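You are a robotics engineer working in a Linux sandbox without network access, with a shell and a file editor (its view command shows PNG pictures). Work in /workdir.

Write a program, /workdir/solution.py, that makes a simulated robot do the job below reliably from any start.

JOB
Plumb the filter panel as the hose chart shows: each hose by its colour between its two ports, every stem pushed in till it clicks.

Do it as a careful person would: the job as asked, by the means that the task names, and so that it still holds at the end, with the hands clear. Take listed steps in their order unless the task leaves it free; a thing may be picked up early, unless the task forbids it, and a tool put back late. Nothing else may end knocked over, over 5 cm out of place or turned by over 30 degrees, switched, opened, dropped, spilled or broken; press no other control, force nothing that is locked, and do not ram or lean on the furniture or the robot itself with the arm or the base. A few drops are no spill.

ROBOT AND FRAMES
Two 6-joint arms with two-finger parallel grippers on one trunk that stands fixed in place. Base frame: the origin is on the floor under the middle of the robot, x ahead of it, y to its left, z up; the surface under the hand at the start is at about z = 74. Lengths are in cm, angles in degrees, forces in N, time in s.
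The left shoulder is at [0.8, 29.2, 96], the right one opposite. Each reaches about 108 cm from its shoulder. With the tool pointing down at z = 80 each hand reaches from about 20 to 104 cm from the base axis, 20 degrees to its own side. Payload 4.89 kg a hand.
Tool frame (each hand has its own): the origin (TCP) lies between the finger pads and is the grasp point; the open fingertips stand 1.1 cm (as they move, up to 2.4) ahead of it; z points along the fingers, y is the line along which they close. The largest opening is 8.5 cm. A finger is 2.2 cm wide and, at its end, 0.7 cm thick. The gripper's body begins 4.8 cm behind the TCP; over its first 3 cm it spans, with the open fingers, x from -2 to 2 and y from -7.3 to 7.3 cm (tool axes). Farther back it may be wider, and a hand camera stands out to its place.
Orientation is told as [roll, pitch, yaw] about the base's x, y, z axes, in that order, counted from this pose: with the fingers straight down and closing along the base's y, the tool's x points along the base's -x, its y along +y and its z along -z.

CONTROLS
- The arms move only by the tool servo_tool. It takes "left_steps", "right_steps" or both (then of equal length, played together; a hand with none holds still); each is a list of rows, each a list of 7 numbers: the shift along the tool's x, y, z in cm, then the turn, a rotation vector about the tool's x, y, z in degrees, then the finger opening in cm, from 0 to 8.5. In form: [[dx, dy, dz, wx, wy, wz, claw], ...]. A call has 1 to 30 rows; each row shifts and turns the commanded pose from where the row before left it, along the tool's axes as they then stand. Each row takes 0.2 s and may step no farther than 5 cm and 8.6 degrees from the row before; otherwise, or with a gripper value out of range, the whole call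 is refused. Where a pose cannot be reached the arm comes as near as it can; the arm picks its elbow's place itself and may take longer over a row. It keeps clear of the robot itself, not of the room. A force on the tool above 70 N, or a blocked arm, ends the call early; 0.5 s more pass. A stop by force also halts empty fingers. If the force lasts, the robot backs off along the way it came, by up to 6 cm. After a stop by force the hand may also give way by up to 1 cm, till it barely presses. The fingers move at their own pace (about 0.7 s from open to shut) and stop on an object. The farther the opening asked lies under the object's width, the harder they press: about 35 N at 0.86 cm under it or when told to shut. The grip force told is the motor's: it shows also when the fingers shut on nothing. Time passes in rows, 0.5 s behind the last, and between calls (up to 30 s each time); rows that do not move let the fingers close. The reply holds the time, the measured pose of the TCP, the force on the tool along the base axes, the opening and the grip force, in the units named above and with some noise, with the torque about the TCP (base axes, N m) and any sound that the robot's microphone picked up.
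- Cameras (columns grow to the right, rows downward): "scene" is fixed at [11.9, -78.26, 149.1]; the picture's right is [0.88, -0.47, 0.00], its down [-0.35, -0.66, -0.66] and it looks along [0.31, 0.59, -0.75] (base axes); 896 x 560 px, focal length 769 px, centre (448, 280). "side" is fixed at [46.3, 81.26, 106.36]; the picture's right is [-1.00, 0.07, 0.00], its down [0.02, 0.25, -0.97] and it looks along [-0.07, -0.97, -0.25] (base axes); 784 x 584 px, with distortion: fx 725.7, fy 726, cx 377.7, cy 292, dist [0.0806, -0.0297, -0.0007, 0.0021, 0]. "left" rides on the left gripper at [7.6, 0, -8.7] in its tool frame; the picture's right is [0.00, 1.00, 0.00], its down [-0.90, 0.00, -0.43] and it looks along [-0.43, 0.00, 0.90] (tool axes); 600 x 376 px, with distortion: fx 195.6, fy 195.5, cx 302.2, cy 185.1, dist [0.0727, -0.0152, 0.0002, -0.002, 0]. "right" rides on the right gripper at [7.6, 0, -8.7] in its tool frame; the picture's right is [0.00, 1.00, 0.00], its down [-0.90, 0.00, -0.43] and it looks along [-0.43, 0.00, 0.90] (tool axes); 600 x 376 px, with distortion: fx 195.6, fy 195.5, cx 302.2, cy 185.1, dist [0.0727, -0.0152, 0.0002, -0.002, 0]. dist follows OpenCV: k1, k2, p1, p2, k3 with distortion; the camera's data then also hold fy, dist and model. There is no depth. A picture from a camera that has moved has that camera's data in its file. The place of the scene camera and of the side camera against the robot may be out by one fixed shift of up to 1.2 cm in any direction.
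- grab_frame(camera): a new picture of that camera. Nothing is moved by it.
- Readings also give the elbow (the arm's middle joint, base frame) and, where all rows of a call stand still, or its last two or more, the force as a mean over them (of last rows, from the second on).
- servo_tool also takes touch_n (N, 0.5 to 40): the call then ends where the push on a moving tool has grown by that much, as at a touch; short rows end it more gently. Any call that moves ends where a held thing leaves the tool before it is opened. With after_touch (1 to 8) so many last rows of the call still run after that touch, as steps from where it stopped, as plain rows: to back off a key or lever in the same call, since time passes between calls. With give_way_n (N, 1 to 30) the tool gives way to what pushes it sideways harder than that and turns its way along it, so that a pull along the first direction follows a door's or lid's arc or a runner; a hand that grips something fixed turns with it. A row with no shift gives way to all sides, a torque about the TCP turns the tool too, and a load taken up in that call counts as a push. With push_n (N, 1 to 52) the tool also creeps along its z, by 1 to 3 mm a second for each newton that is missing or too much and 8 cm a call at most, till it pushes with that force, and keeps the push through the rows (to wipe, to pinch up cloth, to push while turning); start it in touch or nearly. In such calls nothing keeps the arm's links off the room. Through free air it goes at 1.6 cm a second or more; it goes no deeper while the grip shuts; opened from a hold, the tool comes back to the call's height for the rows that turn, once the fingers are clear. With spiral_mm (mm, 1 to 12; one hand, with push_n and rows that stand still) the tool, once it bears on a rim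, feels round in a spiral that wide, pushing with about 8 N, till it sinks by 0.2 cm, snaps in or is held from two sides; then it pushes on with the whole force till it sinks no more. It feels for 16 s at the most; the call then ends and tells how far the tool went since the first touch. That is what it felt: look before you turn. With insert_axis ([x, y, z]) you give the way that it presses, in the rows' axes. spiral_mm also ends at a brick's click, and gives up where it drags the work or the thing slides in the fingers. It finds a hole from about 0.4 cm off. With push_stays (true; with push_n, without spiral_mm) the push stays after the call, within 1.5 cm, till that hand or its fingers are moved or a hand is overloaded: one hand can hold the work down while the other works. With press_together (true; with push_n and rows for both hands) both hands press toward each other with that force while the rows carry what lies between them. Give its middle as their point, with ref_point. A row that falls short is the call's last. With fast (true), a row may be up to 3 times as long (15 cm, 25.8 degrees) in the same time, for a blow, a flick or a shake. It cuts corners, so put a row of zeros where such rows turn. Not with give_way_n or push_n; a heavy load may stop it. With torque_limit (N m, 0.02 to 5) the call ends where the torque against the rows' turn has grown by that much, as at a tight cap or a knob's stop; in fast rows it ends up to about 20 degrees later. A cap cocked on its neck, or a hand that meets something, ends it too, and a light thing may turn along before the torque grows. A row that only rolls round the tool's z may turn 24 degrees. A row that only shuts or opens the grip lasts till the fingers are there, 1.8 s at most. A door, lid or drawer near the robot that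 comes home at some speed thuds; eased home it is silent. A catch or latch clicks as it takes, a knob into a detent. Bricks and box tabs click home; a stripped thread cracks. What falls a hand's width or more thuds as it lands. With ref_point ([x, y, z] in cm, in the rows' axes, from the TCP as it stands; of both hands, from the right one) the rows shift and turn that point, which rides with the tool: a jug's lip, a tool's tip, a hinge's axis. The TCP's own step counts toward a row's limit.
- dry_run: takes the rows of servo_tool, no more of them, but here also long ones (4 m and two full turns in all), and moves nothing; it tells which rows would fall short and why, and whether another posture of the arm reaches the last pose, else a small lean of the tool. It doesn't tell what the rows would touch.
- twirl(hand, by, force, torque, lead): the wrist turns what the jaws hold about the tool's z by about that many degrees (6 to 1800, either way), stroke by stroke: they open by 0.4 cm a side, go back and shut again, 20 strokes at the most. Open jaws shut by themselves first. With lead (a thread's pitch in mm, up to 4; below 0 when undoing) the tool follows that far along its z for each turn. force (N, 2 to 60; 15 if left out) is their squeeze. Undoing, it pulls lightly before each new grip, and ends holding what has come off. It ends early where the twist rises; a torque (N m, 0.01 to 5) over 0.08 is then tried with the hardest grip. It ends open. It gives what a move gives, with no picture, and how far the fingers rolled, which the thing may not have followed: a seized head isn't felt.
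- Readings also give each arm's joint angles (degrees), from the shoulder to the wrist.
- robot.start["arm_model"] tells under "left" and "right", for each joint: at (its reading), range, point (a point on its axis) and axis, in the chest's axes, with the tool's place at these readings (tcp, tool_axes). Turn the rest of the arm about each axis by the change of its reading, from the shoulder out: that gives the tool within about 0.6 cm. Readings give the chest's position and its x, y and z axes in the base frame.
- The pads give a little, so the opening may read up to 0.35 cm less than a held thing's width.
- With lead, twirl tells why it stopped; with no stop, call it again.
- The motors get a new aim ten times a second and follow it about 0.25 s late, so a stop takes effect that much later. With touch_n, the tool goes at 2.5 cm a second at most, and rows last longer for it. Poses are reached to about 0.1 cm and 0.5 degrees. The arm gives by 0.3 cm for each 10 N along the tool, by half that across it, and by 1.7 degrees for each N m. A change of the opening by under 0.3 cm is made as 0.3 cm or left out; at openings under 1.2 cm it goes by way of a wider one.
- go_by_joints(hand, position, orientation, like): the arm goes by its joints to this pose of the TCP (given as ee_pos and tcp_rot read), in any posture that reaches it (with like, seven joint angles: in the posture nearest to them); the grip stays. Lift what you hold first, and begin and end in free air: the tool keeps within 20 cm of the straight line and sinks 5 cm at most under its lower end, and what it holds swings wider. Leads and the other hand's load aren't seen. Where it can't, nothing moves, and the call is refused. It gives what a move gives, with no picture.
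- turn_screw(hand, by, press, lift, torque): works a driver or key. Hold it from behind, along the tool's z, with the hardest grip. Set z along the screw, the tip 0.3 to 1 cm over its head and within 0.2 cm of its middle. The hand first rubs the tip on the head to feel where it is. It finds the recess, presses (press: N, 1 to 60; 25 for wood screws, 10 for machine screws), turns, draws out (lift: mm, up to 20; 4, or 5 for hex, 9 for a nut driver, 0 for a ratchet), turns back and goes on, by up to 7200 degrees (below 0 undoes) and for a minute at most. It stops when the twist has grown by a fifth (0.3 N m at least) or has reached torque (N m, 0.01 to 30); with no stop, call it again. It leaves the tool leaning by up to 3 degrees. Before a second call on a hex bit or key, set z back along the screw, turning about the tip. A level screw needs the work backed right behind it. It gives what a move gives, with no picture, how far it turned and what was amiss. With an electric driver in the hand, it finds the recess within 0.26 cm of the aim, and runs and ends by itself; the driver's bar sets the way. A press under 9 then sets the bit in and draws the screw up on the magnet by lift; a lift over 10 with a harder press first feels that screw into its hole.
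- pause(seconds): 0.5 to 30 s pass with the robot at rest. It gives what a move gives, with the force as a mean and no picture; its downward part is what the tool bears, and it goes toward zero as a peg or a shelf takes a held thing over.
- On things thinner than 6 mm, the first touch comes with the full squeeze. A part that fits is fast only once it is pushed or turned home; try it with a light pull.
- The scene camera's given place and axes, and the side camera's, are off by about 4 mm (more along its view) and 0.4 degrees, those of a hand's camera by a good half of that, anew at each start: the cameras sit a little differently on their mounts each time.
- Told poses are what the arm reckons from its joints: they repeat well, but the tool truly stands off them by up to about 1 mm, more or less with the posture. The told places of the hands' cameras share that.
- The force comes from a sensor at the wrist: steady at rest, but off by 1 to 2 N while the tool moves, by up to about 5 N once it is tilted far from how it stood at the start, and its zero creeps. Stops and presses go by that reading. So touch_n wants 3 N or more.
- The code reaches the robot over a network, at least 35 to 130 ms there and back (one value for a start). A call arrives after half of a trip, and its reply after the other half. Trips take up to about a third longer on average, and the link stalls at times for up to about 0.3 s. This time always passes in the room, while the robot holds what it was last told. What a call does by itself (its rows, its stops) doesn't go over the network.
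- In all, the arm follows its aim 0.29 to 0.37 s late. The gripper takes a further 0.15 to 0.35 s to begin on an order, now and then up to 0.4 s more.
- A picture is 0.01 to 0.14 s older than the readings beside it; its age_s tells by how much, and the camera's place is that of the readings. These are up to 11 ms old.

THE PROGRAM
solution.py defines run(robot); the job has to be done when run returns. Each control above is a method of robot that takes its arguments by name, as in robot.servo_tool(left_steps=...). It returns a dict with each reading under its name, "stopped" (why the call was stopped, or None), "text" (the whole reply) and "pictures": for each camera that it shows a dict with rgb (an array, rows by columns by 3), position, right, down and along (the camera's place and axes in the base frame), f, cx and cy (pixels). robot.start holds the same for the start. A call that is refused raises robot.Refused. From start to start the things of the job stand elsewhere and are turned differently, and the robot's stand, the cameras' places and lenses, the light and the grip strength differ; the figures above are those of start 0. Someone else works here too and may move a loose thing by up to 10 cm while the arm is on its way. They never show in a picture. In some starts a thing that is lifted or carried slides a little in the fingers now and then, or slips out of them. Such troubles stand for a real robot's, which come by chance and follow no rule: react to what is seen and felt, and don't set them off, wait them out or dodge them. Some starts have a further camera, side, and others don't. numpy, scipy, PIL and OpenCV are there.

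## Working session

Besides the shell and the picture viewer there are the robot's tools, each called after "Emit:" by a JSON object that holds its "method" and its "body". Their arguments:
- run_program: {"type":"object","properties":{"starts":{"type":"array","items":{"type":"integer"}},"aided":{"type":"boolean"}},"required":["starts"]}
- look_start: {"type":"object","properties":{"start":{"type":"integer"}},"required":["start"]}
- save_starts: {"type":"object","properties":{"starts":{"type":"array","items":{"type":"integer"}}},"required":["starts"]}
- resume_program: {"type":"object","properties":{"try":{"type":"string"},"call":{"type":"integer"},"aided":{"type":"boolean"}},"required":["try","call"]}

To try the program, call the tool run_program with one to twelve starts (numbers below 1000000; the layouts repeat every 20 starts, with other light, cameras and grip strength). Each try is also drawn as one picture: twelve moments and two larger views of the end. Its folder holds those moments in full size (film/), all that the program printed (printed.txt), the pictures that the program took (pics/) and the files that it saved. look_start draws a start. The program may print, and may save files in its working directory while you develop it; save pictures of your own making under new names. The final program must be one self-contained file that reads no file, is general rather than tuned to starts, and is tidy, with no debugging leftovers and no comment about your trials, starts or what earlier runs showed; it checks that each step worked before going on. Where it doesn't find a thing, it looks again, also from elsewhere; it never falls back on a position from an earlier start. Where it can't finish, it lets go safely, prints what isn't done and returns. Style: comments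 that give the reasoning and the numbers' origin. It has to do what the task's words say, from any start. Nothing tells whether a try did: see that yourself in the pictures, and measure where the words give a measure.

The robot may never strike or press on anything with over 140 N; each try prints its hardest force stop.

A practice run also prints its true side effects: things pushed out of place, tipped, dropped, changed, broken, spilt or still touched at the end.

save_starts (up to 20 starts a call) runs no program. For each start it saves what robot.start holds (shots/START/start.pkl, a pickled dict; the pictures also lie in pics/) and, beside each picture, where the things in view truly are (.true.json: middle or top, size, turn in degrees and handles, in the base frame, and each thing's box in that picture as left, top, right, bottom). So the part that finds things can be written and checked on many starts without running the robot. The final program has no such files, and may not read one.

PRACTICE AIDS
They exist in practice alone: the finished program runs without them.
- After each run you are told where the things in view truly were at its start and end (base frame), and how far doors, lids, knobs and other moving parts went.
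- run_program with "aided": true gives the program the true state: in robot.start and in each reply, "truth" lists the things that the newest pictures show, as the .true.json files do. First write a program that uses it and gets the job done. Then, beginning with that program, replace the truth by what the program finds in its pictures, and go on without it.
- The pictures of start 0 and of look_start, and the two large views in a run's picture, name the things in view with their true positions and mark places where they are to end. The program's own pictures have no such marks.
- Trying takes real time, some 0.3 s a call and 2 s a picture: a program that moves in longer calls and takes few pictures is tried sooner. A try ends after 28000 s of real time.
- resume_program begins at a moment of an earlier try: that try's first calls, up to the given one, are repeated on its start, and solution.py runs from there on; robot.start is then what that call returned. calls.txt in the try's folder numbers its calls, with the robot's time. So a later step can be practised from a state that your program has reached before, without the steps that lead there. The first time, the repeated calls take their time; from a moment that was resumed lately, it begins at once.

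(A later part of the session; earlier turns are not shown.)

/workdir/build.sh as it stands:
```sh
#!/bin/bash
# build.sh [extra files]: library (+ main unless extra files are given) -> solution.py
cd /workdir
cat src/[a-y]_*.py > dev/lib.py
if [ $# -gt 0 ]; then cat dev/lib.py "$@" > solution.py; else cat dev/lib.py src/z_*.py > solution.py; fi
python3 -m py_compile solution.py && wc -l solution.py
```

Emit:
{"method": "resume_program", "body": {"try": "036_start16", "call": 530, "aided": true}}

```text
start 16: the program ran to its end; ended at 965 s after 108 calls; force stops 0; side effects: none; picture: runs/041_start16/film.png
truly, at the start (base frame, cm): red hose middle [42.4, 37.5, 74.4]; red hose plug middle [38.0, 29.5, 74.7], turned -10.0 degrees; red hose plug middle [41.9, 28.3, 74.7], turned 159.0 degrees; yellow hose middle [49.4, 40.6, 74.4]; yellow hose plug middle [46.4, 32.0, 74.7], turned -1.0 degrees; yellow hose plug middle [50.4, 31.5, 74.7], turned 168.0 degrees; yellow hose middle [59.2, 38.8, 74.4]; yellow hose plug middle [56.2, 30.2, 74.7], turned -1.0 degrees; yellow hose plug middle [60.1, 29.7, 74.7], turned 168.0 degrees; yellow hose middle [75.0, 37.5, 74.4]; yellow hose plug middle [69.9, 29.9, 74.7], turned -15.0 degrees; yellow hose plug middle [73.7, 28.5, 74.7], turned 153.0 degrees; blue hose middle [44.9, -41.6, 74.4]; blue hose plug middle [44.6, -32.5, 74.7], turned 8.0 degrees; blue hose plug middle [48.6, -33.3, 74.7], turned 140.0 degrees; blue hose middle [56.5, -39.2, 74.6]
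truly, at the end (base frame, cm): red hose middle [56.8, 14.7, 90.2]; red hose plug middle [51.8, 18.3, 81.7], turned -71.0 degrees; red hose plug middle [61.8, 10.6, 81.7], turned -83.0 degrees; yellow hose middle [56.0, 9.5, 89.7]; yellow hose plug middle [60.8, 4.7, 81.7], turned -148.0 degrees; yellow hose plug middle [50.8, 12.4, 81.7], turned 111.0 degrees; yellow hose middle [56.0, 3.2, 89.4]; yellow hose plug middle [59.8, -1.2, 81.7], turned -7.0 degrees; yellow hose plug middle [49.8, 6.5, 81.7], turned -142.0 degrees; yellow hose middle [54.0, -2.3, 89.8]; yellow hose plug middle [58.8, -7.1, 81.7], turned -150.0 degrees; yellow hose plug middle [48.8, 0.6, 81.7], turned 98.0 degrees; blue hose middle [56.1, -9.0, 89.8]; blue hose plug middle [53.3, -6.3, 81.7], turned -49.0 degrees; blue hose plug middle [57.8, -13.0, 81.7], turned 45.0 degrees; blue hose middle [52.1, -14.6, 90.3]
real 196
```

```bash
cd /workdir && cat runs/041_start16/lines.txt | grep -v review
```

```text
[1]  ## black hose WASTE - DRAIN True 808
[19]  survey -1 [('black', 2, 0.0)]
[19]  spread [ 45.4 -28.5  76.4   0.    0.   69.7]
[25]  ## black hose WASTE - DRAIN True 842
[43]  survey -1 [('black', 2, 0.0)]
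[43]  first 1 34 right [ 44.6 -25.4  74.8] 3.0 DRAIN 65 1.0 33.0
[47]    pick [ 44.52 -25.42  74.73] [0.26 0.97 0.  ]
[56]    panel 1 0.0 [-0.03 -0.   -0.   -0.01]
[58]    rim [-0.08 33.  ] [-0.  2.  1.]
[59]     tap 0.0 0.0 -0.01
[60]     tap -0.19 0.0 -0.41
[61]    feel [-0.07 -0.15 -1.12] ): it sank and bears again, or i
[62]     lean [ 0.02  0.05 -1.13] [-5. -2. 15.] 1.44
[63]     lean [ 0.02  0.06 -1.24] [-3.  0. 19.] 1.44
[64]     lean [-0.    0.1  -1.64] [-1. -1. 15.] 1.44
[65]    push [-0.02  0.09 -1.64] snap
[67]  ## black hose WASTE - DRAIN True 901
[75]    cands [(0.9, 0.97, [0.3, 0.2, 0.0]), (0.9, 1.01, [0.3, 0.0, -0.2]), (0.13, 0.94, [6.0, -6.4, -1.6]), (0.08, 0.82, [4.0, -3.3, 0.5])]
[75]  hanging right 2 0.9 [ 43.63 -15.8   79.72]
[75]    panel 1 0.0 [ 0.14 -0.17  0.    0.03]
[75]  second 6 [ -4. -45. -25.] -14.999999999999993
[78]    cands [(0.83, 0.84, [0.3, 0.1, 0.0]), (0.85, 0.89, [0.3, 0.2, -0.0]), (0.28, 0.62, [3.7, 0.9, 0.1]), (0.21, 0.6, [4.2, 2.8, 4.0])]
[78]  final [ 43.59 -15.66  79.87] [ 0.15 -0.12 -0.98]
[83]    panel 1 0.0 [-0.05  0.09 -0.   -0.02]
[85]    rim [-0.27 33.  ] [ 0. -1.  1.]
[86]     tap 0.0 0.0 -0.01
[87]     tap -0.19 0.0 -0.23
[88]    feel [-0.28 -0.01 -1.09] ): it sank and bears again, or i
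[89]     lean [ 0.01 -0.01 -1.1 ] [-4. -0. 12.] 1.44
[90]     lean [ 0.06  0.   -1.58] [-3. -1. 10.] 1.44
[91]    push [ 0.05  0.01 -1.59] snap
[93]  ## None False 947
[96]    found 0.73 [54.48 -0.23 81.23 -9.7 ]
[108]    panel 0 inf [0. 0. 0. 0.]
```

```bash
cd /workdir && ./build.sh src/z_main.py dev/dbg.py && cp solution.py v/sol_042.py
```

```text
1756 solution.py
```

Emit:
{"method": "run_program", "body": {"starts": [27,28,31,32,35,36,37,39], "aided": true}}

```text
start 27: the program ran to its end; ended at 1369 s after 980 calls; force stops 0; side effects: none; picture: runs/042_start27/film.png
truly, at the start (base frame, cm): red hose middle [48.7, 50.1, 74.4]; red hose plug middle [51.0, 41.3, 74.7], turned 38.0 degrees; red hose plug middle [54.6, 43.1, 74.7], turned 175.0 degrees; yellow hose middle [55.8, 38.3, 74.4]; yellow hose plug middle [51.1, 30.3, 74.7], turned 7.0 degrees; yellow hose plug middle [55.0, 30.7, 74.7], turned -175.0 degrees; yellow hose middle [67.5, 50.0, 74.4]; yellow hose plug middle [65.7, 41.1, 74.7], turned 7.0 degrees; yellow hose plug middle [69.7, 41.2, 74.7], turned 176.0 degrees; yellow hose middle [77.4, 49.8, 74.4]; yellow hose plug middle [78.3, 40.7, 74.7], turned 24.0 degrees; yellow hose plug middle [82.1, 42.0, 74.7], turned -167.0 degrees; blue hose middle [54.7, -20.4, 74.4]; blue hose plug middle [52.5, -11.5, 74.7], turned 20.0 degrees; blue hose plug middle [56.5, -11.4, 74.7], turned 152.0 degrees; blue hose middle [62.2, -25.1, 74.4]
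truly, at the end (base frame, cm): red hose middle [69.4, 26.4, 90.2]; red hose plug middle [63.9, 29.3, 81.7], turned -62.0 degrees; red hose plug middle [75.0, 23.3, 81.7], turned -83.0 degrees; yellow hose middle [79.4, -3.0, 76.1]; yellow hose plug middle [83.0, -4.1, 74.7], turned -163.0 degrees; yellow hose plug middle [84.4, 3.1, 74.8], turned -170.0 degrees; yellow hose middle [70.3, 14.9, 89.4]; yellow hose plug middle [75.0, 11.3, 81.7], turned -25.0 degrees; yellow hose plug middle [63.9, 17.3, 81.7], turned -128.0 degrees; yellow hose middle [70.5, 20.9, 89.4]; yellow hose plug middle [75.0, 17.3, 81.7], turned -3.0 degrees; yellow hose plug middle [63.9, 23.3, 81.7], turned -128.0 degrees; blue hose middle [72.6, 2.4, 90.5]; blue hose plug middle [74.9, -0.7, 81.7], turned 22.0 degrees; blue hose plug middle [69.4, 5.3, 81.7], turned 0.0 degrees; blue hose middle [69.5, -3.4, 90.3]
real 1452

start 28: the program ran to its end; ended at 947 s after 620 calls; force stops 0; side effects: none; picture: runs/042_start28/film.png
truly, at the start (base frame, cm): red hose middle [41.2, 40.9, 74.4]; red hose plug middle [38.7, 32.2, 74.7], turned 3.0 degrees; red hose plug middle [42.7, 31.9, 74.7], turned 172.0 degrees; yellow hose middle [47.6, 41.0, 74.4]; yellow hose plug middle [46.2, 32.0, 74.7], turned 10.0 degrees; yellow hose plug middle [50.2, 32.2, 74.7], turned 178.0 degrees; yellow hose middle [58.2, 41.7, 74.4]; yellow hose plug middle [54.9, 33.2, 74.7], turned -1.0 degrees; yellow hose plug middle [58.4, 32.7, 74.7], turned 56.0 degrees; yellow hose middle [72.3, 44.8, 74.5]; yellow hose plug middle [73.4, 35.6, 74.8], turned -94.0 degrees; yellow hose plug middle [67.9, 36.6, 74.8], turned -97.0 degrees; blue hose middle [43.2, -30.6, 74.4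]; blue hose plug middle [41.4, -21.7, 74.7], turned 18.0 degrees; blue hose plug middle [45.4, -21.7, 74.7], turned 150.0 degrees; blue hose middle [50.4, -34.1, 74.4]
truly, at the end (base frame, cm): red hose middle [53.0, 18.8, 90.2]; red hose plug middle [58.7, 16.5, 81.7], turned 83.0 degrees; red hose plug middle [47.5, 22.3, 81.7], turned 121.0 degrees; yellow hose middle [54.3, 8.1, 89.4]; yellow hose plug middle [59.0, 4.5, 81.7], turned -11.0 degrees; yellow hose plug middle [47.7, 10.3, 81.7], turned -129.0 degrees; yellow hose middle [53.5, 2.4, 89.8]; yellow hose plug middle [59.1, -1.5, 81.7], turned -139.0 degrees; yellow hose plug middle [47.8, 4.3, 81.7], turned 109.0 degrees; yellow hose middle [53.0, 14.4, 89.7]; yellow hose plug middle [47.6, 16.3, 81.7], turned -55.0 degrees; yellow hose plug middle [58.8, 10.6, 81.7], turned 40.0 degrees; blue hose middle [56.7, -3.6, 89.9]; blue hose plug middle [53.5, -1.6, 81.7], turned -68.0 degrees; blue hose plug middle [59.2, -7.4, 81.7], turned 56.0 degrees; blue hose middle [54.1, -9.3, 90.1]
real 1122

start 31: the program ran to its end; ended at 840 s after 518 calls; force stops 0; side effects: none; picture: runs/042_start31/film.png
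truly, at the start (base frame, cm): red hose middle [44.6, 38.4, 74.4]; red hose plug middle [41.0, 30.1, 74.7], turned -4.0 degrees; red hose plug middle [44.9, 29.3, 74.7], turned 164.0 degrees; yellow hose middle [55.4, 46.5, 74.4]; yellow hose plug middle [54.2, 37.5, 74.7], turned 11.0 degrees; yellow hose plug middle [58.2, 37.8, 74.7], turned 179.0 degrees; yellow hose middle [64.5, 41.3, 74.4]; yellow hose plug middle [62.0, 32.5, 74.7], turned 3.0 degrees; yellow hose plug middle [66.0, 32.3, 74.7], turned 171.0 degrees; yellow hose middle [73.1, 41.0, 74.4]; yellow hose plug middle [70.9, 32.2, 74.7], turned 5.0 degrees; yellow hose plug middle [74.9, 32.1, 74.7], turned 173.0 degrees; blue hose middle [48.5, -34.6, 74.4]; blue hose plug middle [46.8, -25.6, 74.7], turned 17.0 degrees; blue hose plug middle [50.8, -25.7, 74.7], turned 149.0 degrees; blue hose middle [56.7, -32.9, 74.4]
truly, at the end (base frame, cm): red hose middle [59.0, 19.9, 90.3]; red hose plug middle [53.1, 22.0, 81.7], turned -108.0 degrees; red hose plug middle [64.7, 17.0, 81.7], turned -90.0 degrees; yellow hose middle [60.4, 2.5, 89.7]; yellow hose plug middle [66.2, -1.0, 81.7], turned -132.0 degrees; yellow hose plug middle [54.6, 4.0, 81.7], turned 125.0 degrees; yellow hose middle [60.8, 8.3, 89.4]; yellow hose plug middle [65.7, 5.0, 81.7], turned -1.0 degrees; yellow hose plug middle [54.1, 10.0, 81.7], turned -125.0 degrees; yellow hose middle [59.4, 14.4, 89.7]; yellow hose plug middle [65.2, 11.0, 81.7], turned -136.0 degrees; yellow hose plug middle [53.6, 16.0, 81.7], turned 127.0 degrees; blue hose middle [64.0, -3.4, 89.8]; blue hose plug middle [60.7, -1.5, 81.7], turned -44.0 degrees; blue hose plug middle [66.7, -6.9, 81.7], turned 63.0 degrees; blue hose middle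 [61.5, -9.9, 90.3]
real 978

start 32: the program ran to its end; ended at 904 s after 540 calls; force stops 0; side effects: none; picture: runs/042_start32/film.png
truly, at the start (base frame, cm): red hose middle [32.2, 35.2, 74.4]; red hose plug middle [29.0, 26.6, 74.7], turned -2.0 degrees; red hose plug middle [32.9, 26.1, 74.7], turned 167.0 degrees; yellow hose middle [39.5, 31.9, 74.4]; yellow hose plug middle [37.2, 23.0, 74.7], turned 4.0 degrees; yellow hose plug middle [41.2, 22.9, 74.7], turned 172.0 degrees; yellow hose middle [53.2, 32.7, 74.4]; yellow hose plug middle [46.6, 26.1, 74.7], turned -29.0 degrees; yellow hose plug middle [50.5, 24.0, 74.7], turned -11.0 degrees; yellow hose middle [59.8, 33.9, 74.7]; yellow hose plug middle [53.8, 27.2, 74.7], turned -54.0 degrees; yellow hose plug middle [56.2, 25.6, 74.7], turned -36.0 degrees; blue hose middle [26.5, -41.5, 74.4]; blue hose plug middle [27.6, -32.4, 74.7], turned 0.0 degrees; blue hose plug middle [31.4, -33.8, 74.7], turned 132.0 degrees; blue hose middle [43.7, -45.1, 74.4]
truly, at the end (base frame, cm): red hose middle [47.4, 10.7, 90.3]; red hose plug middle [42.1, 14.0, 81.7], turned -113.0 degrees; red hose plug middle [52.4, 6.7, 81.7], turned -111.0 degrees; yellow hose middle [46.2, -1.3, 90.2]; yellow hose plug middle [40.6, 2.1, 81.7], turned 161.0 degrees; yellow hose plug middle [50.9, -5.2, 81.7], turned -174.0 degrees; yellow hose middle [46.7, 5.3, 89.7]; yellow hose plug middle [51.6, 0.8, 81.7], turned -146.0 degrees; yellow hose plug middle [41.3, 8.1, 81.7], turned 112.0 degrees; yellow hose middle [45.2, -6.6, 89.7]; yellow hose plug middle [50.1, -11.1, 81.7], turned -146.0 degrees; yellow hose plug middle [39.8, -3.8, 81.7], turned 115.0 degrees; blue hose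 middle [43.4, -18.7, 89.5]; blue hose plug middle [48.6, -23.0, 81.7], turned -131.0 degrees; blue hose plug middle [38.3, -15.7, 81.7], turned 159.0 degrees; blue hose middle [47.4, -13.0, 89.9]
real 1061

start 35: the program ran to its end; ended at 829 s after 530 calls; force stops 0; side effects: none; picture: runs/042_start35/film.png
truly, at the start (base frame, cm): red hose middle [49.1, 26.9, 74.4]; red hose plug middle [48.7, 17.8, 74.7], turned 16.0 degrees; red hose plug middle [52.6, 18.5, 74.7], turned -175.0 degrees; yellow hose middle [60.1, 37.5, 74.4]; yellow hose plug middle [58.9, 28.5, 74.7], turned 11.0 degrees; yellow hose plug middle [62.9, 28.8, 74.7], turned 179.0 degrees; yellow hose middle [68.5, 37.4, 74.4]; yellow hose plug middle [66.8, 28.5, 74.7], turned 8.0 degrees; yellow hose plug middle [70.8, 28.6, 74.7], turned 176.0 degrees; yellow hose middle [84.4, 38.6, 74.4]; yellow hose plug middle [79.5, 30.9, 74.7], turned -14.0 degrees; yellow hose plug middle [83.3, 29.6, 74.7], turned 155.0 degrees; blue hose middle [50.4, -26.4, 74.4]; blue hose plug middle [51.6, -17.6, 74.7], turned -19.0 degrees; blue hose plug middle [53.6, -18.1, 74.7], turned 167.0 degrees; blue hose middle [55.4, -34.7, 74.4]
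truly, at the end (base frame, cm): red hose middle [68.6, 15.9, 90.2]; red hose plug middle [62.9, 18.5, 81.7], turned -44.0 degrees; red hose plug middle [74.5, 13.4, 81.7], turned -78.0 degrees; yellow hose middle [69.9, 10.6, 89.3]; yellow hose plug middle [74.9, 7.4, 81.7], turned -25.0 degrees; yellow hose plug middle [63.4, 12.5, 81.7], turned -127.0 degrees; yellow hose middle [70.3, 4.6, 89.3]; yellow hose plug middle [75.3, 1.4, 81.7], turned -35.0 degrees; yellow hose plug middle [63.8, 6.5, 81.7], turned -124.0 degrees; yellow hose middle [70.0, -1.0, 89.7]; yellow hose plug middle [75.8, -4.6, 81.7], turned -133.0 degrees; yellow hose plug middle [64.2, 0.5, 81.7], turned 119.0 degrees; blue hose middle [71.0, -13.7, 90.3]; blue hose plug middle [76.7, -16.6, 81.7], turned 76.0 degrees; blue hose plug middle [65.1, -11.4, 81.7], turned 76.0 degrees; blue hose middle [73.5, -7.1, 89.9]
real 933

start 36: the program ran to its end; ended at 928 s after 567 calls; force stops 0; side effects: none; picture: runs/042_start36/film.png
truly, at the start (base frame, cm): red hose middle [42.4, 37.5, 74.4]; red hose plug middle [38.0, 29.5, 74.7], turned -10.0 degrees; red hose plug middle [41.9, 28.3, 74.7], turned 159.0 degrees; yellow hose middle [49.4, 40.6, 74.4]; yellow hose plug middle [46.4, 32.0, 74.7], turned -1.0 degrees; yellow hose plug middle [50.4, 31.5, 74.7], turned 168.0 degrees; yellow hose middle [59.2, 38.8, 74.4]; yellow hose plug middle [56.2, 30.2, 74.7], turned -1.0 degrees; yellow hose plug middle [60.1, 29.7, 74.7], turned 168.0 degrees; yellow hose middle [75.0, 37.5, 74.4]; yellow hose plug middle [69.9, 29.9, 74.7], turned -15.0 degrees; yellow hose plug middle [73.7, 28.5, 74.7], turned 153.0 degrees; blue hose middle [44.9, -41.6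, 74.4]; blue hose plug middle [44.6, -32.5, 74.7], turned 8.0 degrees; blue hose plug middle [48.6, -33.3, 74.7], turned 140.0 degrees; blue hose middle [56.5, -39.2, 74.6]
truly, at the end (base frame, cm): red hose middle [56.9, 14.8, 90.3]; red hose plug middle [51.8, 18.3, 81.7], turned -100.0 degrees; red hose plug middle [61.8, 10.6, 81.7], turned -103.0 degrees; yellow hose middle [56.0, 3.1, 89.5]; yellow hose plug middle [59.8, -1.2, 81.7], turned -4.0 degrees; yellow hose plug middle [49.8, 6.5, 81.7], turned -136.0 degrees; yellow hose middle [54.1, -2.4, 89.7]; yellow hose plug middle [58.8, -7.1, 81.7], turned -149.0 degrees; yellow hose plug middle [48.8, 0.6, 81.7], turned 112.0 degrees; yellow hose middle [56.1, 9.5, 89.8]; yellow hose plug middle [60.8, 4.7, 81.7], turned -150.0 degrees; yellow hose plug middle [50.8, 12.4, 81.7], turned 103.0 degrees; blue hose middle [56.1, -9.0, 89.8]; blue hose plug middle [53.3, -6.3, 81.7], turned -52.0 degrees; blue hose plug middle [57.8, -13.0, 81.7], turned 48.0 degrees; blue hose middle [52.4, -14.0, 90.2]
real 1065

start 37: the program ran to its end; ended at 914 s after 537 calls; force stops 0; side effects: none; picture: runs/042_start37/film.png
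truly, at the start (base frame, cm): red hose middle [35.3, 20.6, 74.4]; red hose plug middle [38.3, 11.9, 74.7], turned -148.0 degrees; red hose plug middle [41.7, 14.1, 74.7], turned -151.0 degrees; yellow hose middle [45.0, 32.0, 74.4]; yellow hose plug middle [47.7, 23.3, 74.7], turned 36.0 degrees; yellow hose plug middle [51.2, 25.3, 74.7], turned -156.0 degrees; yellow hose middle [60.2, 34.5, 74.4]; yellow hose plug middle [56.6, 26.1, 74.7], turned -4.0 degrees; yellow hose plug middle [60.6, 25.4, 74.7], turned 164.0 degrees; yellow hose middle [71.3, 32.7, 74.4]; yellow hose plug middle [68.2, 24.1, 74.7], turned -1.0 degrees; yellow hose plug middle [72.2, 23.6, 74.7], turned 167.0 degrees; blue hose middle [40.9, -42.5, 74.4]; blue hose plug middle [38.3, -33.7, 74.7], turned 23.0 degrees; blue hose plug middle [42.3, -33.4, 74.7], turned 155.0 degrees; blue hose middle [55.2, -42.9, 74.4]
truly, at the end (base frame, cm): red hose middle [57.2, 9.0, 90.3]; red hose plug middle [63.3, 7.7, 81.7], turned 98.0 degrees; red hose plug middle [51.2, 11.2, 81.7], turned 117.0 degrees; yellow hose middle [60.9, -7.2, 89.7]; yellow hose plug middle [67.1, -9.9, 81.7], turned -123.0 degrees; yellow hose plug middle [55.0, -6.4, 81.7], turned 130.0 degrees; yellow hose middle [60.4, -1.5, 89.3]; yellow hose plug middle [65.8, -4.0, 81.7], turned -26.0 degrees; yellow hose plug middle [53.7, -0.5, 81.7], turned -118.0 degrees; yellow hose middle [58.4, 4.5, 89.8]; yellow hose plug middle [64.6, 1.9, 81.7], turned -130.0 degrees; yellow hose plug middle [52.4, 5.3, 81.7], turned 130.0 degrees; blue hose middle [65.0, -13.1, 90.4]; blue hose plug middle [68.4, -15.7, 81.7], turned 132.0 degrees; blue hose plug middle [61.7, -11.1, 81.7], turned 121.0 degrees; blue hose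 middle [63.7, -19.4, 90.3]
real 1117

start 39: the program ran to its end; ended at 876 s after 537 calls; force stops 0; side effects: none; picture: runs/042_start39/film.png
truly, at the start (base frame, cm): red hose middle [43.4, 32.2, 74.4]; red hose plug middle [40.8, 23.4, 74.7], turned 3.0 degrees; red hose plug middle [44.8, 23.2, 74.7], turned 172.0 degrees; yellow hose middle [55.8, 44.3, 74.4]; yellow hose plug middle [51.7, 36.2, 74.7], turned -8.0 degrees; yellow hose plug middle [55.6, 35.2, 74.7], turned 161.0 degrees; yellow hose middle [63.7, 45.2, 74.4]; yellow hose plug middle [59.9, 36.9, 74.7], turned -6.0 degrees; yellow hose plug middle [63.8, 36.1, 74.7], turned 162.0 degrees; yellow hose middle [75.3, 41.7, 74.4]; yellow hose plug middle [76.8, 32.7, 74.7], turned 28.0 degrees; yellow hose plug middle [80.5, 34.3, 74.7], turned -163.0 degrees; blue hose middle [48.5, -34.9, 74.4]; blue hose plug middle [47.3, -25.8, 74.7], turned 15.0 degrees; blue hose plug middle [51.2, -26.2, 74.7], turned 146.0 degrees; blue hose middle [59.3, -33.7, 74.4]
truly, at the end (base frame, cm): red hose middle [63.1, 20.4, 90.2]; red hose plug middle [57.3, 22.6, 81.7], turned -55.0 degrees; red hose plug middle [69.0, 17.9, 81.7], turned -74.0 degrees; yellow hose middle [65.0, 3.4, 89.7]; yellow hose plug middle [71.0, 0.0, 81.7], turned -131.0 degrees; yellow hose plug middle [59.2, 4.7, 81.7], turned 116.0 degrees; yellow hose middle [65.3, 9.1, 89.4]; yellow hose plug middle [70.3, 5.9, 81.7], turned -7.0 degrees; yellow hose plug middle [58.6, 10.7, 81.7], turned -124.0 degrees; yellow hose middle [64.7, 15.0, 89.4]; yellow hose plug middle [69.7, 11.9, 81.7], turned -14.0 degrees; yellow hose plug middle [58.0, 16.6, 81.7], turned -123.0 degrees; blue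 hose middle [66.5, -9.0, 90.3]; blue hose plug middle [72.3, -11.9, 81.7], turned 101.0 degrees; blue hose plug middle [60.6, -7.2, 81.7], turned 83.0 degrees; blue hose middle [68.5, -3.0, 90.4]
real 1017
```

```bash
cd /workdir/dev && python3 seats.py 042_start27 042_start28 042_start31 042_start32 042_start35 042_start36 042_start37 042_start39; grep -v "lean\|review\|panel \|tap\|feel" ../runs/042_start27/lines.txt | cut -c1-170
```

```text
042_start27 grip 44.7 clicks 13 t 1368.9
 251 l A (-0.2 +0.0 -0.0 90°) (-0.1 -0.0 -0.0 1°) r[-0.17 33.] t-0.02 t-0.01 t-0.26 f[0.06 0.15 -1.16] p[0.05 0.01 -1.65]*
 289 r B (-) !289 the fingers are 0.0 cm apart instead of 1.4
 325 r B (-) !325 the fingers are 0.0 cm apart instead of 1.4 !355 the hanging plug is not to be seen
 391 r B (-) !pop@392
 573 r A (-)
 606 r A (-) (-) r[-0.08 33.] t-0.0 t-0.01 t-0.0 t-0.0 t0.01 t0.01 t0.02 t-0.01 t-0.02 t-0.02 t-0.0 t-0.0 t-0.02 t-0.43 f[-0.6 -0.9 -1.12] !628 the plug does not go into DRAIN
 681 r B (-) (-) r[-0.11 33.] t-0.11 f[-0.13 -0. -1.11] p[0.02 -0.02 -1.62]* !748 no hose of that colour is to be seen !820 no hose of that colour is to be seen !892 no hose of that colour is to be seen !964 no hose of that colour is to be seen !980 yellow hose PUMP OUT - MEMBRANE IN
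042_start28 grip 43.6 clicks 14 t 947.4
  53 l A (-0.0 -0.1 -0.1 90°) (-0.1 +0.0 -0.0 2°) !58 FEED is not where it was
 108 l A (-0.3 -0.1 +0.0 90°) (-0.2 -0.0 -0.0 0°) !113 FEED is not where it was
 321 l B (-0.2 +0.2 -0.0 10°) (-0.2 +0.1 -0.0 0°) r[-0.29 33.] t-0.0 t-0.0 t-0.25 f[-0.18 0.24 -1.11] p[-0.01 -0.01 -1.61]*
 523 r B (-) (-) r[-0.34 33.] t-0.04 t-0.03 t-0.26 f[0.23 -0.1 -0.93] p[-0.04 0.01 -1.61]*
042_start31 grip 31.4 clicks 14 t 839.9
  53 l A (-0.1 -0.1 -0.0 90°) (-0.1 +0.1 -0.0 7°) r[-0.12 33.] t-0.02 t-0.01 t-0.14 f[0.07 0.09 -1.08] p[-0. 0. -1.68]*
 417 r B (-) (-) r[-0.16 33.] t-0.08 t-0.0 t-0.19 f[0.16 -0.17 -0.92] p[-0.01 0.02 -1.79]*
 487 r B (-) (-) r[-0.53 33.] t-0.02 t-0.0 t-0.32 f[0.21 -0.13 -1.12] p[0.01 0.03 -1.62]*
042_start32 grip 45.5 clicks 14 t 903.9
 146 l B (-0.2 +0.1 +0.0 11°) (-0.2 -0.0 +0.0 1°) r[-0.18 33.] t-0.02 t-0.02 t-0.27 f[0.17 -0.05 -1.09] p[0.05 -0.01 -1.61]*
 214 l B (-0.1 +0.2 -0.0 11°) (-0.0 +0.3 -0.1 4°) r[-0.08 33.] t-0.02 t0.01 t-0.11 f[-0.13 0.2 -1.11] p[-0.02 0.01 -1.61]*
 347 r B (-) (-) r[-0.22 33.] t-0.02 t0.0 t-0.4 f[0.22 0.07 -0.93] p[-0.02 -0.01 -1.71]*
 383 r A (-)
 443 r B (-0.1 +0.1 -0.1 11°) (-0.1 +0.2 +0.0 4°) r[-0.16 33.] t-0.02 t-0.01 t-0.5 f[-0.04 -0.04 -1.11] p[-0.02 0.01 -1.61]*
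 506 r B (-) (-) r[-0.17 33.] t-0.02 t0.0 t-0.17 f[0.05 -0.13 -0.9] p[-0.03 0.07 -1.88]*
042_start35 grip 34.5 clicks 14 t 829.2
042_start36 grip 29.5 clicks 14 t 928.0
 214 l B (-0.2 +0.0 -0.0 10°) (-0.2 +0.2 -0.1 1°) r[-0.2 33.] t-0.07 t-0.03 t-0.16 f[-0.1 -0.01 -1.09] p[0.01 0. -1.63]*
 390 r A (-)
 489 r A (-) (-) r[-0.17 57.] t0.03 t-0.08 t0.02 t-0.08 t0.02 t0.02 t0.04 t0.0 t0.02 t-0.34 f[-0.34 -0. -1.1] p[0.06 0.06 -1.62]*
042_start37 grip 37.7 clicks 14 t 913.8
 422 r B (-) (-) r[-0.14 33.] t0.01 t-0.1 t0.0 t-0.42 f[-0.1 -0.08 -0.94] p[0.07 -0.01 -2.26]*
 495 r B (-) (-) r[-0.37 33.] t-0.02 t-0.01 t-0.03 t0.01 t-0.01 t-0.03 t-0.03 t-0.02 t-0.25 f[0.48 -0.07 -0.53] r[-0.04 40.] t-0.42 f[0.04 -0.02 -1.1] p[0.01 0.02 -1.63]*
042_start39 grip 43.5 clicks 14 t 875.6
 117 l A (+0.0 -0.0 -0.0 90°) (+0.1 -0.0 -0.0 1°) r[0. 33.] t-0.01 t-0.01 t0.02 t-0.44 f[0.11 -0.17 -1.1] p[0.06 0.08 -1.6]*
 148 l B (+0.1 -0.2 +0.0 10°) (+0.0 -0.2 -0.0 2°) r[0.04 33.] t-0.02 t-0.01 t0.01 t0.0 t-0.02 t-0.0 t-0.02 t-0.41 f[0.3 -0.26 -1.1] p[-0.03 0.02 -1.63]*
 192 l A (-0.0 -0.0 +0.0 90°) (-0.1 +0.0 +0.1 1°) r[-0.08 33.] t-0.0 t-0.01 t0.01 t-0.44 f[0.15 -0.14 -1.11] p[-0.03 -0.01 -1.63]*
 292 r B (-0.2 +0.1 -0.1 9°) (-0.0 +0.1 +0.0 2°) r[-0.1 33.] t-0.01 t-0.0 t-0.45 f[-0. -0.06 -1.1] p[0.14 0.04 -1.65]*
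 464 r A (-) (-) r[-0.02 33.] t-0.01 t-0.01 t0.01 t-0.19 f[0.27 -0.06 -1.06] p[-0.05 0.02 -1.61]*
 497 r B (-) (-) r[-0.39 33.] t-0.02 t0.0 t-0.43 f[0.09 -0. -1.1] p[0.04 0.01 -1.63]*
[5]    found 0.78 [69.5  10.81 81.2  -0.42]
[28]  ## red hose FEED - SEDIMENT IN True 37
[46]  survey 1 [('red', 2, 0.0), ('yellow', 2, 0.0), ('yellow', 2, 0.0), ('yellow', 2, 0.0)]
[46]  first 4 26 left [51.1 41.2 74.7] 3.0 FEED 120 -1.0 33.0
[50]    pick [51.07 41.18 74.73] [ 0.44 -0.9   0.  ]
[60]    rim [-0.12 33.  ] [ 0. -1.  0.]
[65]    push [ 0.02 -0.01 -1.58] snap
[67]  ## red hose FEED - SEDIMENT IN True 91
[75]    cands [(0.78, 0.78, [-0.2, 0.2, -0.1]), (0.78, 0.8, [-0.2, 0.2, -0.1]), (0.41, 0.49, [0.4, -1.7, 1.5]), (0.35, 0.46, [-3.5, 0.7, 2.1])]
[75]  hanging left 2 0.78 [66.16 30.93 79.79]
[75]  second 4 [  -6.  -41. -123.] -149.99999999999997
[78]    cands [(0.72, 0.76, [-0.2, 0.2, -0.1]), (0.71, 0.76, [-0.2, 0.2, -0.0]), (0.14, 0.33, [-3.0, 1.2, 1.9])]
[78]  final [66.16 30.92 79.82] [-0.15 -0.08 -0.98]
[85]    rim [-0.08 33.  ] [ 0. -1.  1.]
[92]    push [-0.05  0.02 -1.63] snap
[94]  ## yellow hose SEDIMENT OUT - CARBON IN True 141
[113]  survey 1 [('yellow', 2, 0.0), ('yellow', 2, 0.0), ('yellow', 2, 0.0)]
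[113]  first 3 37 left [82.1 41.9 74.8] 3.0 SEDIMENT OUT 45 1.0 33.0
[117]    pick [82.13 41.88 74.73] [ 0.32 -0.95  0.  ]
[127]    rim [-0.1 33. ] [ 1. -1.  2.]
[133]    push [ 0.04 -0.   -1.63] snap
[135]  ## yellow hose SEDIMENT OUT - CARBON IN True 202
[142]    cands [(0.55, 0.62, [0.1, 0.5, -0.2]), (0.55, 0.62, [0.1, 0.5, -0.2]), (-0.13, 0.47, [-0.2, -2.3, 3.0]), (0.0, 0.46, [2.5, 1.3, -0.7])]
[142]  hanging left 2 0.55 [61.97 25.81 79.63]
[142]  second 15 [  2. -44. -29.] 105.00000000000001
[146]    cands [(0.54, 0.66, [0.2, 0.5, -0.4]), (0.54, 0.66, [0.2, 0.5, -0.4]), (-0.26, 0.44, [0.2, -2.2, 2.6]), (0.13, 0.42, [0.0, 1.6, 4.4])]
[146]  final [62.   25.78 79.5 ] [ 0.17 -0.09 -0.98]
[153]    rim [-0.34 33.  ] [ 0. -1.  1.]
[158]    push [-0.01  0.   -1.6 ] snap
[160]  ## yellow hose CARBON OUT - PUMP IN True 251
[178]  survey 1 [('yellow', 2, 0.0), ('yellow', 2, 0.0)]
[178]  first 2 38 left [69.7 41.1 74.8] 3.0 CARBON OUT 45 1.0 33.0
[182]    pick [69.71 41.07 74.73] [-0. -1.  0.]
[192]    rim [-0.2 33. ] [ 0. -0.  2.]
[198]    push [-0.02 -0.   -1.63] snap
[200]  ## yellow hose CARBON OUT - PUMP IN True 304
[207]    cands [(0.59, 0.69, [-0.0, 0.4, -0.2]), (0.59, 0.68, [-0.0, 0.4, -0.2]), (-0.16, 0.56, [5.2, -1.8, -0.1]), (-0.14, 0.51, [0.3, -2.5, 2.5])]
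[207]  hanging left 2 0.59 [61.8  19.74 79.69]
[207]  second 14 [ -5. -40. -18.] 90.0
[211]    cands [(0.63, 0.82, [-0.0, 0.4, -0.2]), (0.63, 0.81, [-0.0, 0.4, -0.2]), (-0.19, 0.44, [0.5, -2.3, 2.7]), (-0.3, 0.41, [5.6, 3.2, 0.3])]
[211]  final [61.82 19.74 79.65] [ 0.12 -0.09 -0.99]
[218]    rim [-0.23 33.  ] [ 1. -1.  1.]
[224]    push [ 0.03  0.03 -1.61] snap
[226]  ## yellow hose PUMP OUT - MEMBRANE IN True 354
[244]  survey 1 [('yellow', 2, 0.0)]
[244]  first 1 39 left [51.1 30.2 74.7] 3.0 MEMBRANE IN 45 -1.0 33.0
[248]    pick [51.06 30.18 74.73] [ 0.07 -1.    0.  ]
[258]    rim [-0.17 33.  ] [ 1. -1.  2.]
[266]    push [ 0.05  0.01 -1.65] snap
[268]  ## yellow hose PUMP OUT - MEMBRANE IN True 413
[277]    cands [(0.2, 0.35, [-0.9, -0.8, 0.1]), (0.41, 0.7, [3.1, -1.2, -3.0]), (-0.06, 0.55, [-3.0, 7.6, 2.5]), (-0.1, 0.51, [-2.9, -0.3, 3.3])]
[277]  hanging right 2 0.41 [80.11  1.85 76.86]
[280]    cands [(0.12, 0.19, [-0.9, -0.8, 0.2]), (0.39, 0.7, [3.1, -1.2, -3.1]), (0.08, 0.42, [1.9, 2.7, -1.0]), (-0.21, 0.35, [-3.1, 7.6, 2.9])]
[280]  hanging right 3 0.39 [80.14  1.87 76.83]
[283]    cands [(0.13, 0.14, [0.6, -0.3, 0.1]), (0.36, 0.67, [3.1, -1.2, -3.1]), (-0.23, 0.32, [-3.1, 7.7, 2.9]), (0.06, 0.32, [0.2, 8.8, -2.3])]
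[283]  hanging right 4 0.36 [80.12  1.86 76.82]
[283]  second 9 [ -7. -30. 121.] 0.0
[286]    cands [(0.09, 0.13, [-0.3, -0.4, -0.1]), (0.23, 0.47, [3.1, -1.2, -3.0])]
[286]  final [80.09  1.86 76.88] [ 0.1  -0.   -0.99]
[289] yellow hose PUMP OUT - MEMBRANE IN: the fingers are 0.0 cm apart instead of 1.4
[291]  ## yellow hose PUMP OUT - MEMBRANE IN False 456
[294]    found 0.66 [69.52 11.23 81.23 -0.08]
[303]  ## yellow hose PUMP OUT - MEMBRANE IN True 469
[310]    cands [(0.21, 0.21, [-1.1, -1.3, -0.6]), (-0.17, 0.57, [-3.7, 6.5, 2.8]), (-0.16, 0.5, [2.6, 3.7, -2.1]), (-0.04, 0.47, [-0.4, 2.4, 0.3])]
[310]  hanging right 2 0.21 [76.47  2.39 79.32]
[313]    cands [(0.01, -0.04, [0.1, -0.7, 0.1]), (0.3, 0.51, [2.5, -0.9, -3.7]), (0.18, 0.42, [-3.6, 6.6, 3.0]), (-0.18, 0.37, [-2.9, 0.5, 2.3])]
[313]  hanging right 3 0.3 [80.02  2.84 76.2 ]
[316]    cands [(0.1, 0.18, [0.1, -0.7, 0.0]), (0.33, 0.61, [2.7, -0.7, -4.0]), (0.18, 0.38, [-3.5, 6.7, 3.2]), (-0.26, 0.34, [-3.4, 1.1, 2.4])]
[316]  hanging right 4 0.33 [80.24  3.04 75.88]
[319]    cands [(0.06, 0.14, [0.1, -0.7, 0.0]), (0.31, 0.58, [2.7, -0.7, -4.0]), (0.13, 0.33, [-3.5, 6.7, 3.2])]
[319]  hanging right 5 0.31 [80.26  3.04 75.87]
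[319]  second 23 [-11. -35. 121.] 0.0
[322]    cands [(0.06, 0.13, [0.1, -0.7, 0.0])]
[322]  final [77.67  3.04 79.92] [-0.2   0.14 -0.97]
[325] yellow hose PUMP OUT - MEMBRANE IN: the fingers are 0.0 cm apart instead of 1.4
[327]  ## yellow hose PUMP OUT - MEMBRANE IN False 505
[330]    found 0.64 [69.43 11.26 81.23  0.37]
[339]  ## yellow hose PUMP OUT - MEMBRANE IN True 519
[346]    cands [(0.13, 0.09, [0.6, -0.1, -0.2]), (-0.02, 0.62, [-0.9, 8.5, 0.5]), (-0.17, 0.57, [-4.0, 6.0, 2.9]), (-0.01, 0.5, [2.5, 3.9, -1.3])]
[346]  hanging right 2 0.13 [78.38  4.02 79.71]
[349]    cands [(0.06, 0.1, [0.5, 0.3, -0.5]), (0.14, 0.43, [-4.0, 6.1, 2.9]), (0.18, 0.34, [0.9, 2.6, -0.9]), (-0.23, 0.33, [-3.1, 0.1, 2.3])]
[349]  hanging right 3 0.22 [81.39 -1.26 82.82]
[352]    cands [(0.02, 0.05, [0.3, -0.3, -0.3]), (0.14, 0.38, [0.9, 2.6, -1.2]), (-0.33, 0.33, [-4.0, 6.1, 2.9])]
[352]  hanging right 4 0.14 [78.6   6.72 78.71]
[355]    cands [(-0.0, 0.05, [-0.6, -1.1, -0.0]), (-0.31, 0.33, [-2.2, 0.2, 2.4]), (0.15, 0.33, [0.8, 2.6, -1.1])]
[355]  hanging right 5 0.15 [78.55  6.73 78.8 ]
[355] yellow hose PUMP OUT - MEMBRANE IN: the hanging plug is not to be seen
[357]  ## yellow hose PUMP OUT - MEMBRANE IN False 550
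[360]    found 0.64 [69.56 11.25 81.23 -0.06]
[369]  ## yellow hose PUMP OUT - MEMBRANE IN True 562
[376]    cands [(0.16, 0.08, [0.6, -0.1, -0.2]), (-0.02, 0.64, [-0.9, 8.5, 0.5]), (-0.18, 0.55, [-4.1, 6.0, 2.9]), (-0.04, 0.47, [2.4, 3.9, -1.3])]
[376]  hanging right 2 0.16 [78.36  4.06 79.7 ]
[379]    cands [(0.07, 0.1, [0.5, 0.4, -0.5]), (0.27, 0.43, [3.9, -5.3, 1.5]), (-0.24, 0.4, [-4.0, 6.1, 3.0]), (-0.24, 0.34, [-3.1, 0.1, 2.3])]
[379]  hanging right 3 0.27 [81.67 -1.18 81.35]
[382]    cands [(0.03, 0.07, [0.3, -0.2, -0.4]), (0.02, 0.31, [-4.0, 6.1, 3.0])]
[382]  hanging right 4 0.03 [78.08  3.88 79.5 ]
[385]    cands [(-0.01, 0.04, [-0.6, -1.1, 0.0]), (0.15, 0.34, [0.8, 2.6, -1.1]), (-0.32, 0.33, [-2.2, 0.1, 2.5])]
[385]  hanging right 5 0.15 [78.5   6.73 78.8 ]
[385]  rehang right 34.9 [ 77.1   2.7  88.  -22.8 -70.9 129.7] [ 79.9   0.1  90.9   0.  -33.  121.4]
[394]  ## blue hose PURE - METER IN False 606
[397]    found 0.62 [69.57 11.33 81.23 -0.08]
[415]    closer MEMBRANE IN 3 None
[415]  ## blue hose PURE - METER IN True 632
[433]  survey -1 [('blue', 2, 0.0), ('blue', 2, 0.0), ('black', 2, 0.0)]
[433]  first 3 28 right [ 56.6 -11.4  74.7] 3.0 PURE 0 -1.0 33.0
[437]    pick [ 56.58 -11.37  74.73] [-0.02  1.    0.  ]
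[447]    rim [-0.1 33. ] [-0.  0.  3.]
[454]    push [ 0.1   0.03 -1.6 ] snap
[456]  ## blue hose PURE - METER IN True 689
[464]    cands [(0.62, 0.54, [0.3, -0.1, -0.1]), (0.39, 0.61, [2.0, 0.0, -1.8]), (-0.14, 0.59, [-4.3, 8.2, -1.9]), (-0.12, 0.57, [1.0, 1.5, 2.8])]
[464]  hanging right 2 0.62 [69.8   2.33 79.8 ]
[464]  second 2 [ -3. -43. 100.] 119.99999999999999
[467]    cands [(0.63, 0.63, [0.3, -0.0, -0.2]), (0.63, 0.63, [0.3, 0.0, -0.2]), (0.28, 0.46, [1.8, 0.0, -1.7]), (-0.25, 0.37, [3.8, 1.6, -2.0])]
[467]  final [69.83  2.38 79.65] [ 0.    0.21 -0.98]
[474]    rim [-0.29 33.  ] [-1. -1.  1.]
[480]    push [-0.03  0.02 -1.63] snap
[482]  ## blue hose METER OUT - TANK True 736
[500]  survey -1 [('blue', 2, 0.0), ('black', 2, 0.0)]
[500]  first 2 26 right [ 61.9 -16.   74.7] 3.0 TANK 75 1.0 33.0
[504]    pick [ 61.91 -15.95  74.73] [0.16 0.99 0.  ]
[514]    rim [-0.11 33.  ] [-2. -1.  1.]
[520]    push [-0.04  0.1  -1.6 ] snap
[522]  ## blue hose METER OUT - TANK True 794
[530]    cands [(0.76, 0.91, [0.1, 0.5, -0.1]), (0.76, 0.91, [0.2, 0.5, -0.1]), (-0.04, 0.64, [4.2, -2.1, 0.7]), (0.36, 0.61, [-1.9, 2.5, 1.8])]
[530]  hanging right 2 0.76 [72.38 -5.45 79.74]
[530]  second 2 [ -2. -44. -11.] -14.999999999999996
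[533]    cands [(0.72, 0.89, [0.2, 0.5, -0.1]), (0.72, 0.89, [0.2, 0.5, -0.1]), (-0.19, 0.45, [1.2, 5.2, 2.3]), (0.11, 0.42, [4.3, -2.0, 0.9])]
[533]  final [72.39 -5.5  79.75] [ 0.18 -0.05 -0.98]
[540]    rim [-0.3 33. ] [-1.  1.  2.]
[546]    push [ 0.04 -0.01 -1.61] snap
[548]  ## black hose WASTE - DRAIN True 839
[566]  survey -1 [('black', 2, 0.0)]
[566]  shift right black [ 83.2 -18.4  74.8] 0.7 75 3.0 0
[570]    pick [ 83.21 -18.3   74.73] [-0.46  0.89  0.  ]
[577]    lay [  5.  -34.2  -4.3] [  0.  15. -90.]
[581]  ## black hose WASTE - DRAIN True 882
[599]  survey -1 [('black', 2, 0.0)]
[599]  first 1 41 right [ 74.2 -21.4  74.7] 2.2 DRAIN 60 1.0 33.0
[603]    pick [ 74.21 -21.4   74.73] [-0.07  1.    0.  ]
[613]    rim [-0.08 33.  ] [-2. -1.  2.]
[628] black hose WASTE - DRAIN: the plug does not go into DRAIN
[631]  ## black hose WASTE - DRAIN False 984
[634]    found 0.6 [69.55 11.27 81.23 -0.02]
[652]    closer DRAIN 3 0.2503242004312938
[662]    push [-0.09 -0.01 -2.12] snap
[664]  ## black hose WASTE - DRAIN True 1024
[671]    cands [(0.05, 0.05, [1.1, 1.5, 0.8]), (0.58, 0.75, [-3.3, 1.7, -1.3]), (0.08, 0.75, [7.7, -0.7, -1.0]), (0.15, 0.63, [3.7, 5.2, -2.7])]
[671]  hanging right 2 0.58 [58.03 -3.58 78.6 ]
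[675]    cands [(0.1, 0.05, [-0.8, 0.6, 0.1]), (0.58, 0.75, [-3.4, 1.6, -1.2]), (0.21, 0.55, [7.6, -0.7, -1.0]), (0.33, 0.54, [2.9, 1.1, 0.2])]
[675]  hanging right 3 0.58 [57.98 -3.61 78.64]
[675]  second 4 [ -1. -36.   2.] -45.0
[678]    cands [(0.05, 0.14, [0.2, -1.5, -0.3]), (0.58, 0.75, [-3.4, 1.6, -1.2]), (-0.11, 0.55, [4.6, 5.0, -1.0]), (0.14, 0.47, [7.6, -0.7, -1.0])]
[678]  final [57.99 -3.63 78.64] [ 0.05 -0.03 -1.  ]
[685]    rim [-0.11 33.  ] [-0.  0.  2.]
[691]    push [ 0.02 -0.02 -1.62] snap
[693]  ## yellow hose PUMP OUT - MEMBRANE IN True 1075
[708]  survey 0 []
[728]  survey 1 []
[748]  survey -1 []
[748] yellow hose PUMP OUT - MEMBRANE IN: no hose of that colour is to be seen
[750]  ## yellow hose PUMP OUT - MEMBRANE IN False 1133
[753]    found 0.61 [69.54 11.31 81.23 -0.15]
[762]  ## yellow hose PUMP OUT - MEMBRANE IN True 1146
[782]  survey 1 []
[800]  survey 0 []
[820]  survey -1 []
[820] yellow hose PUMP OUT - MEMBRANE IN: no hose of that colour is to be seen
[822]  ## yellow hose PUMP OUT - MEMBRANE IN False 1207
[825]    found 0.64 [69.55 11.25 81.23  0.04]
[834]  ## yellow hose PUMP OUT - MEMBRANE IN True 1220
[854]  survey 1 []
[872]  survey 0 []
[892]  survey -1 []
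[892] yellow hose PUMP OUT - MEMBRANE IN: no hose of that colour is to be seen
[894]  ## yellow hose PUMP OUT - MEMBRANE IN False 1278
[897]    found 0.62 [69.56 11.27 81.23 -0.1 ]
[906]  ## yellow hose PUMP OUT - MEMBRANE IN True 1291
[926]  survey 1 []
[944]  survey 0 []
[964]  survey -1 []
[964] yellow hose PUMP OUT - MEMBRANE IN: no hose of that colour is to be seen
[966]  ## None False 1350
[969]    found 0.66 [69.31 11.24 81.23 -1.03]
[980] Not done: yellow hose PUMP OUT - MEMBRANE IN
```

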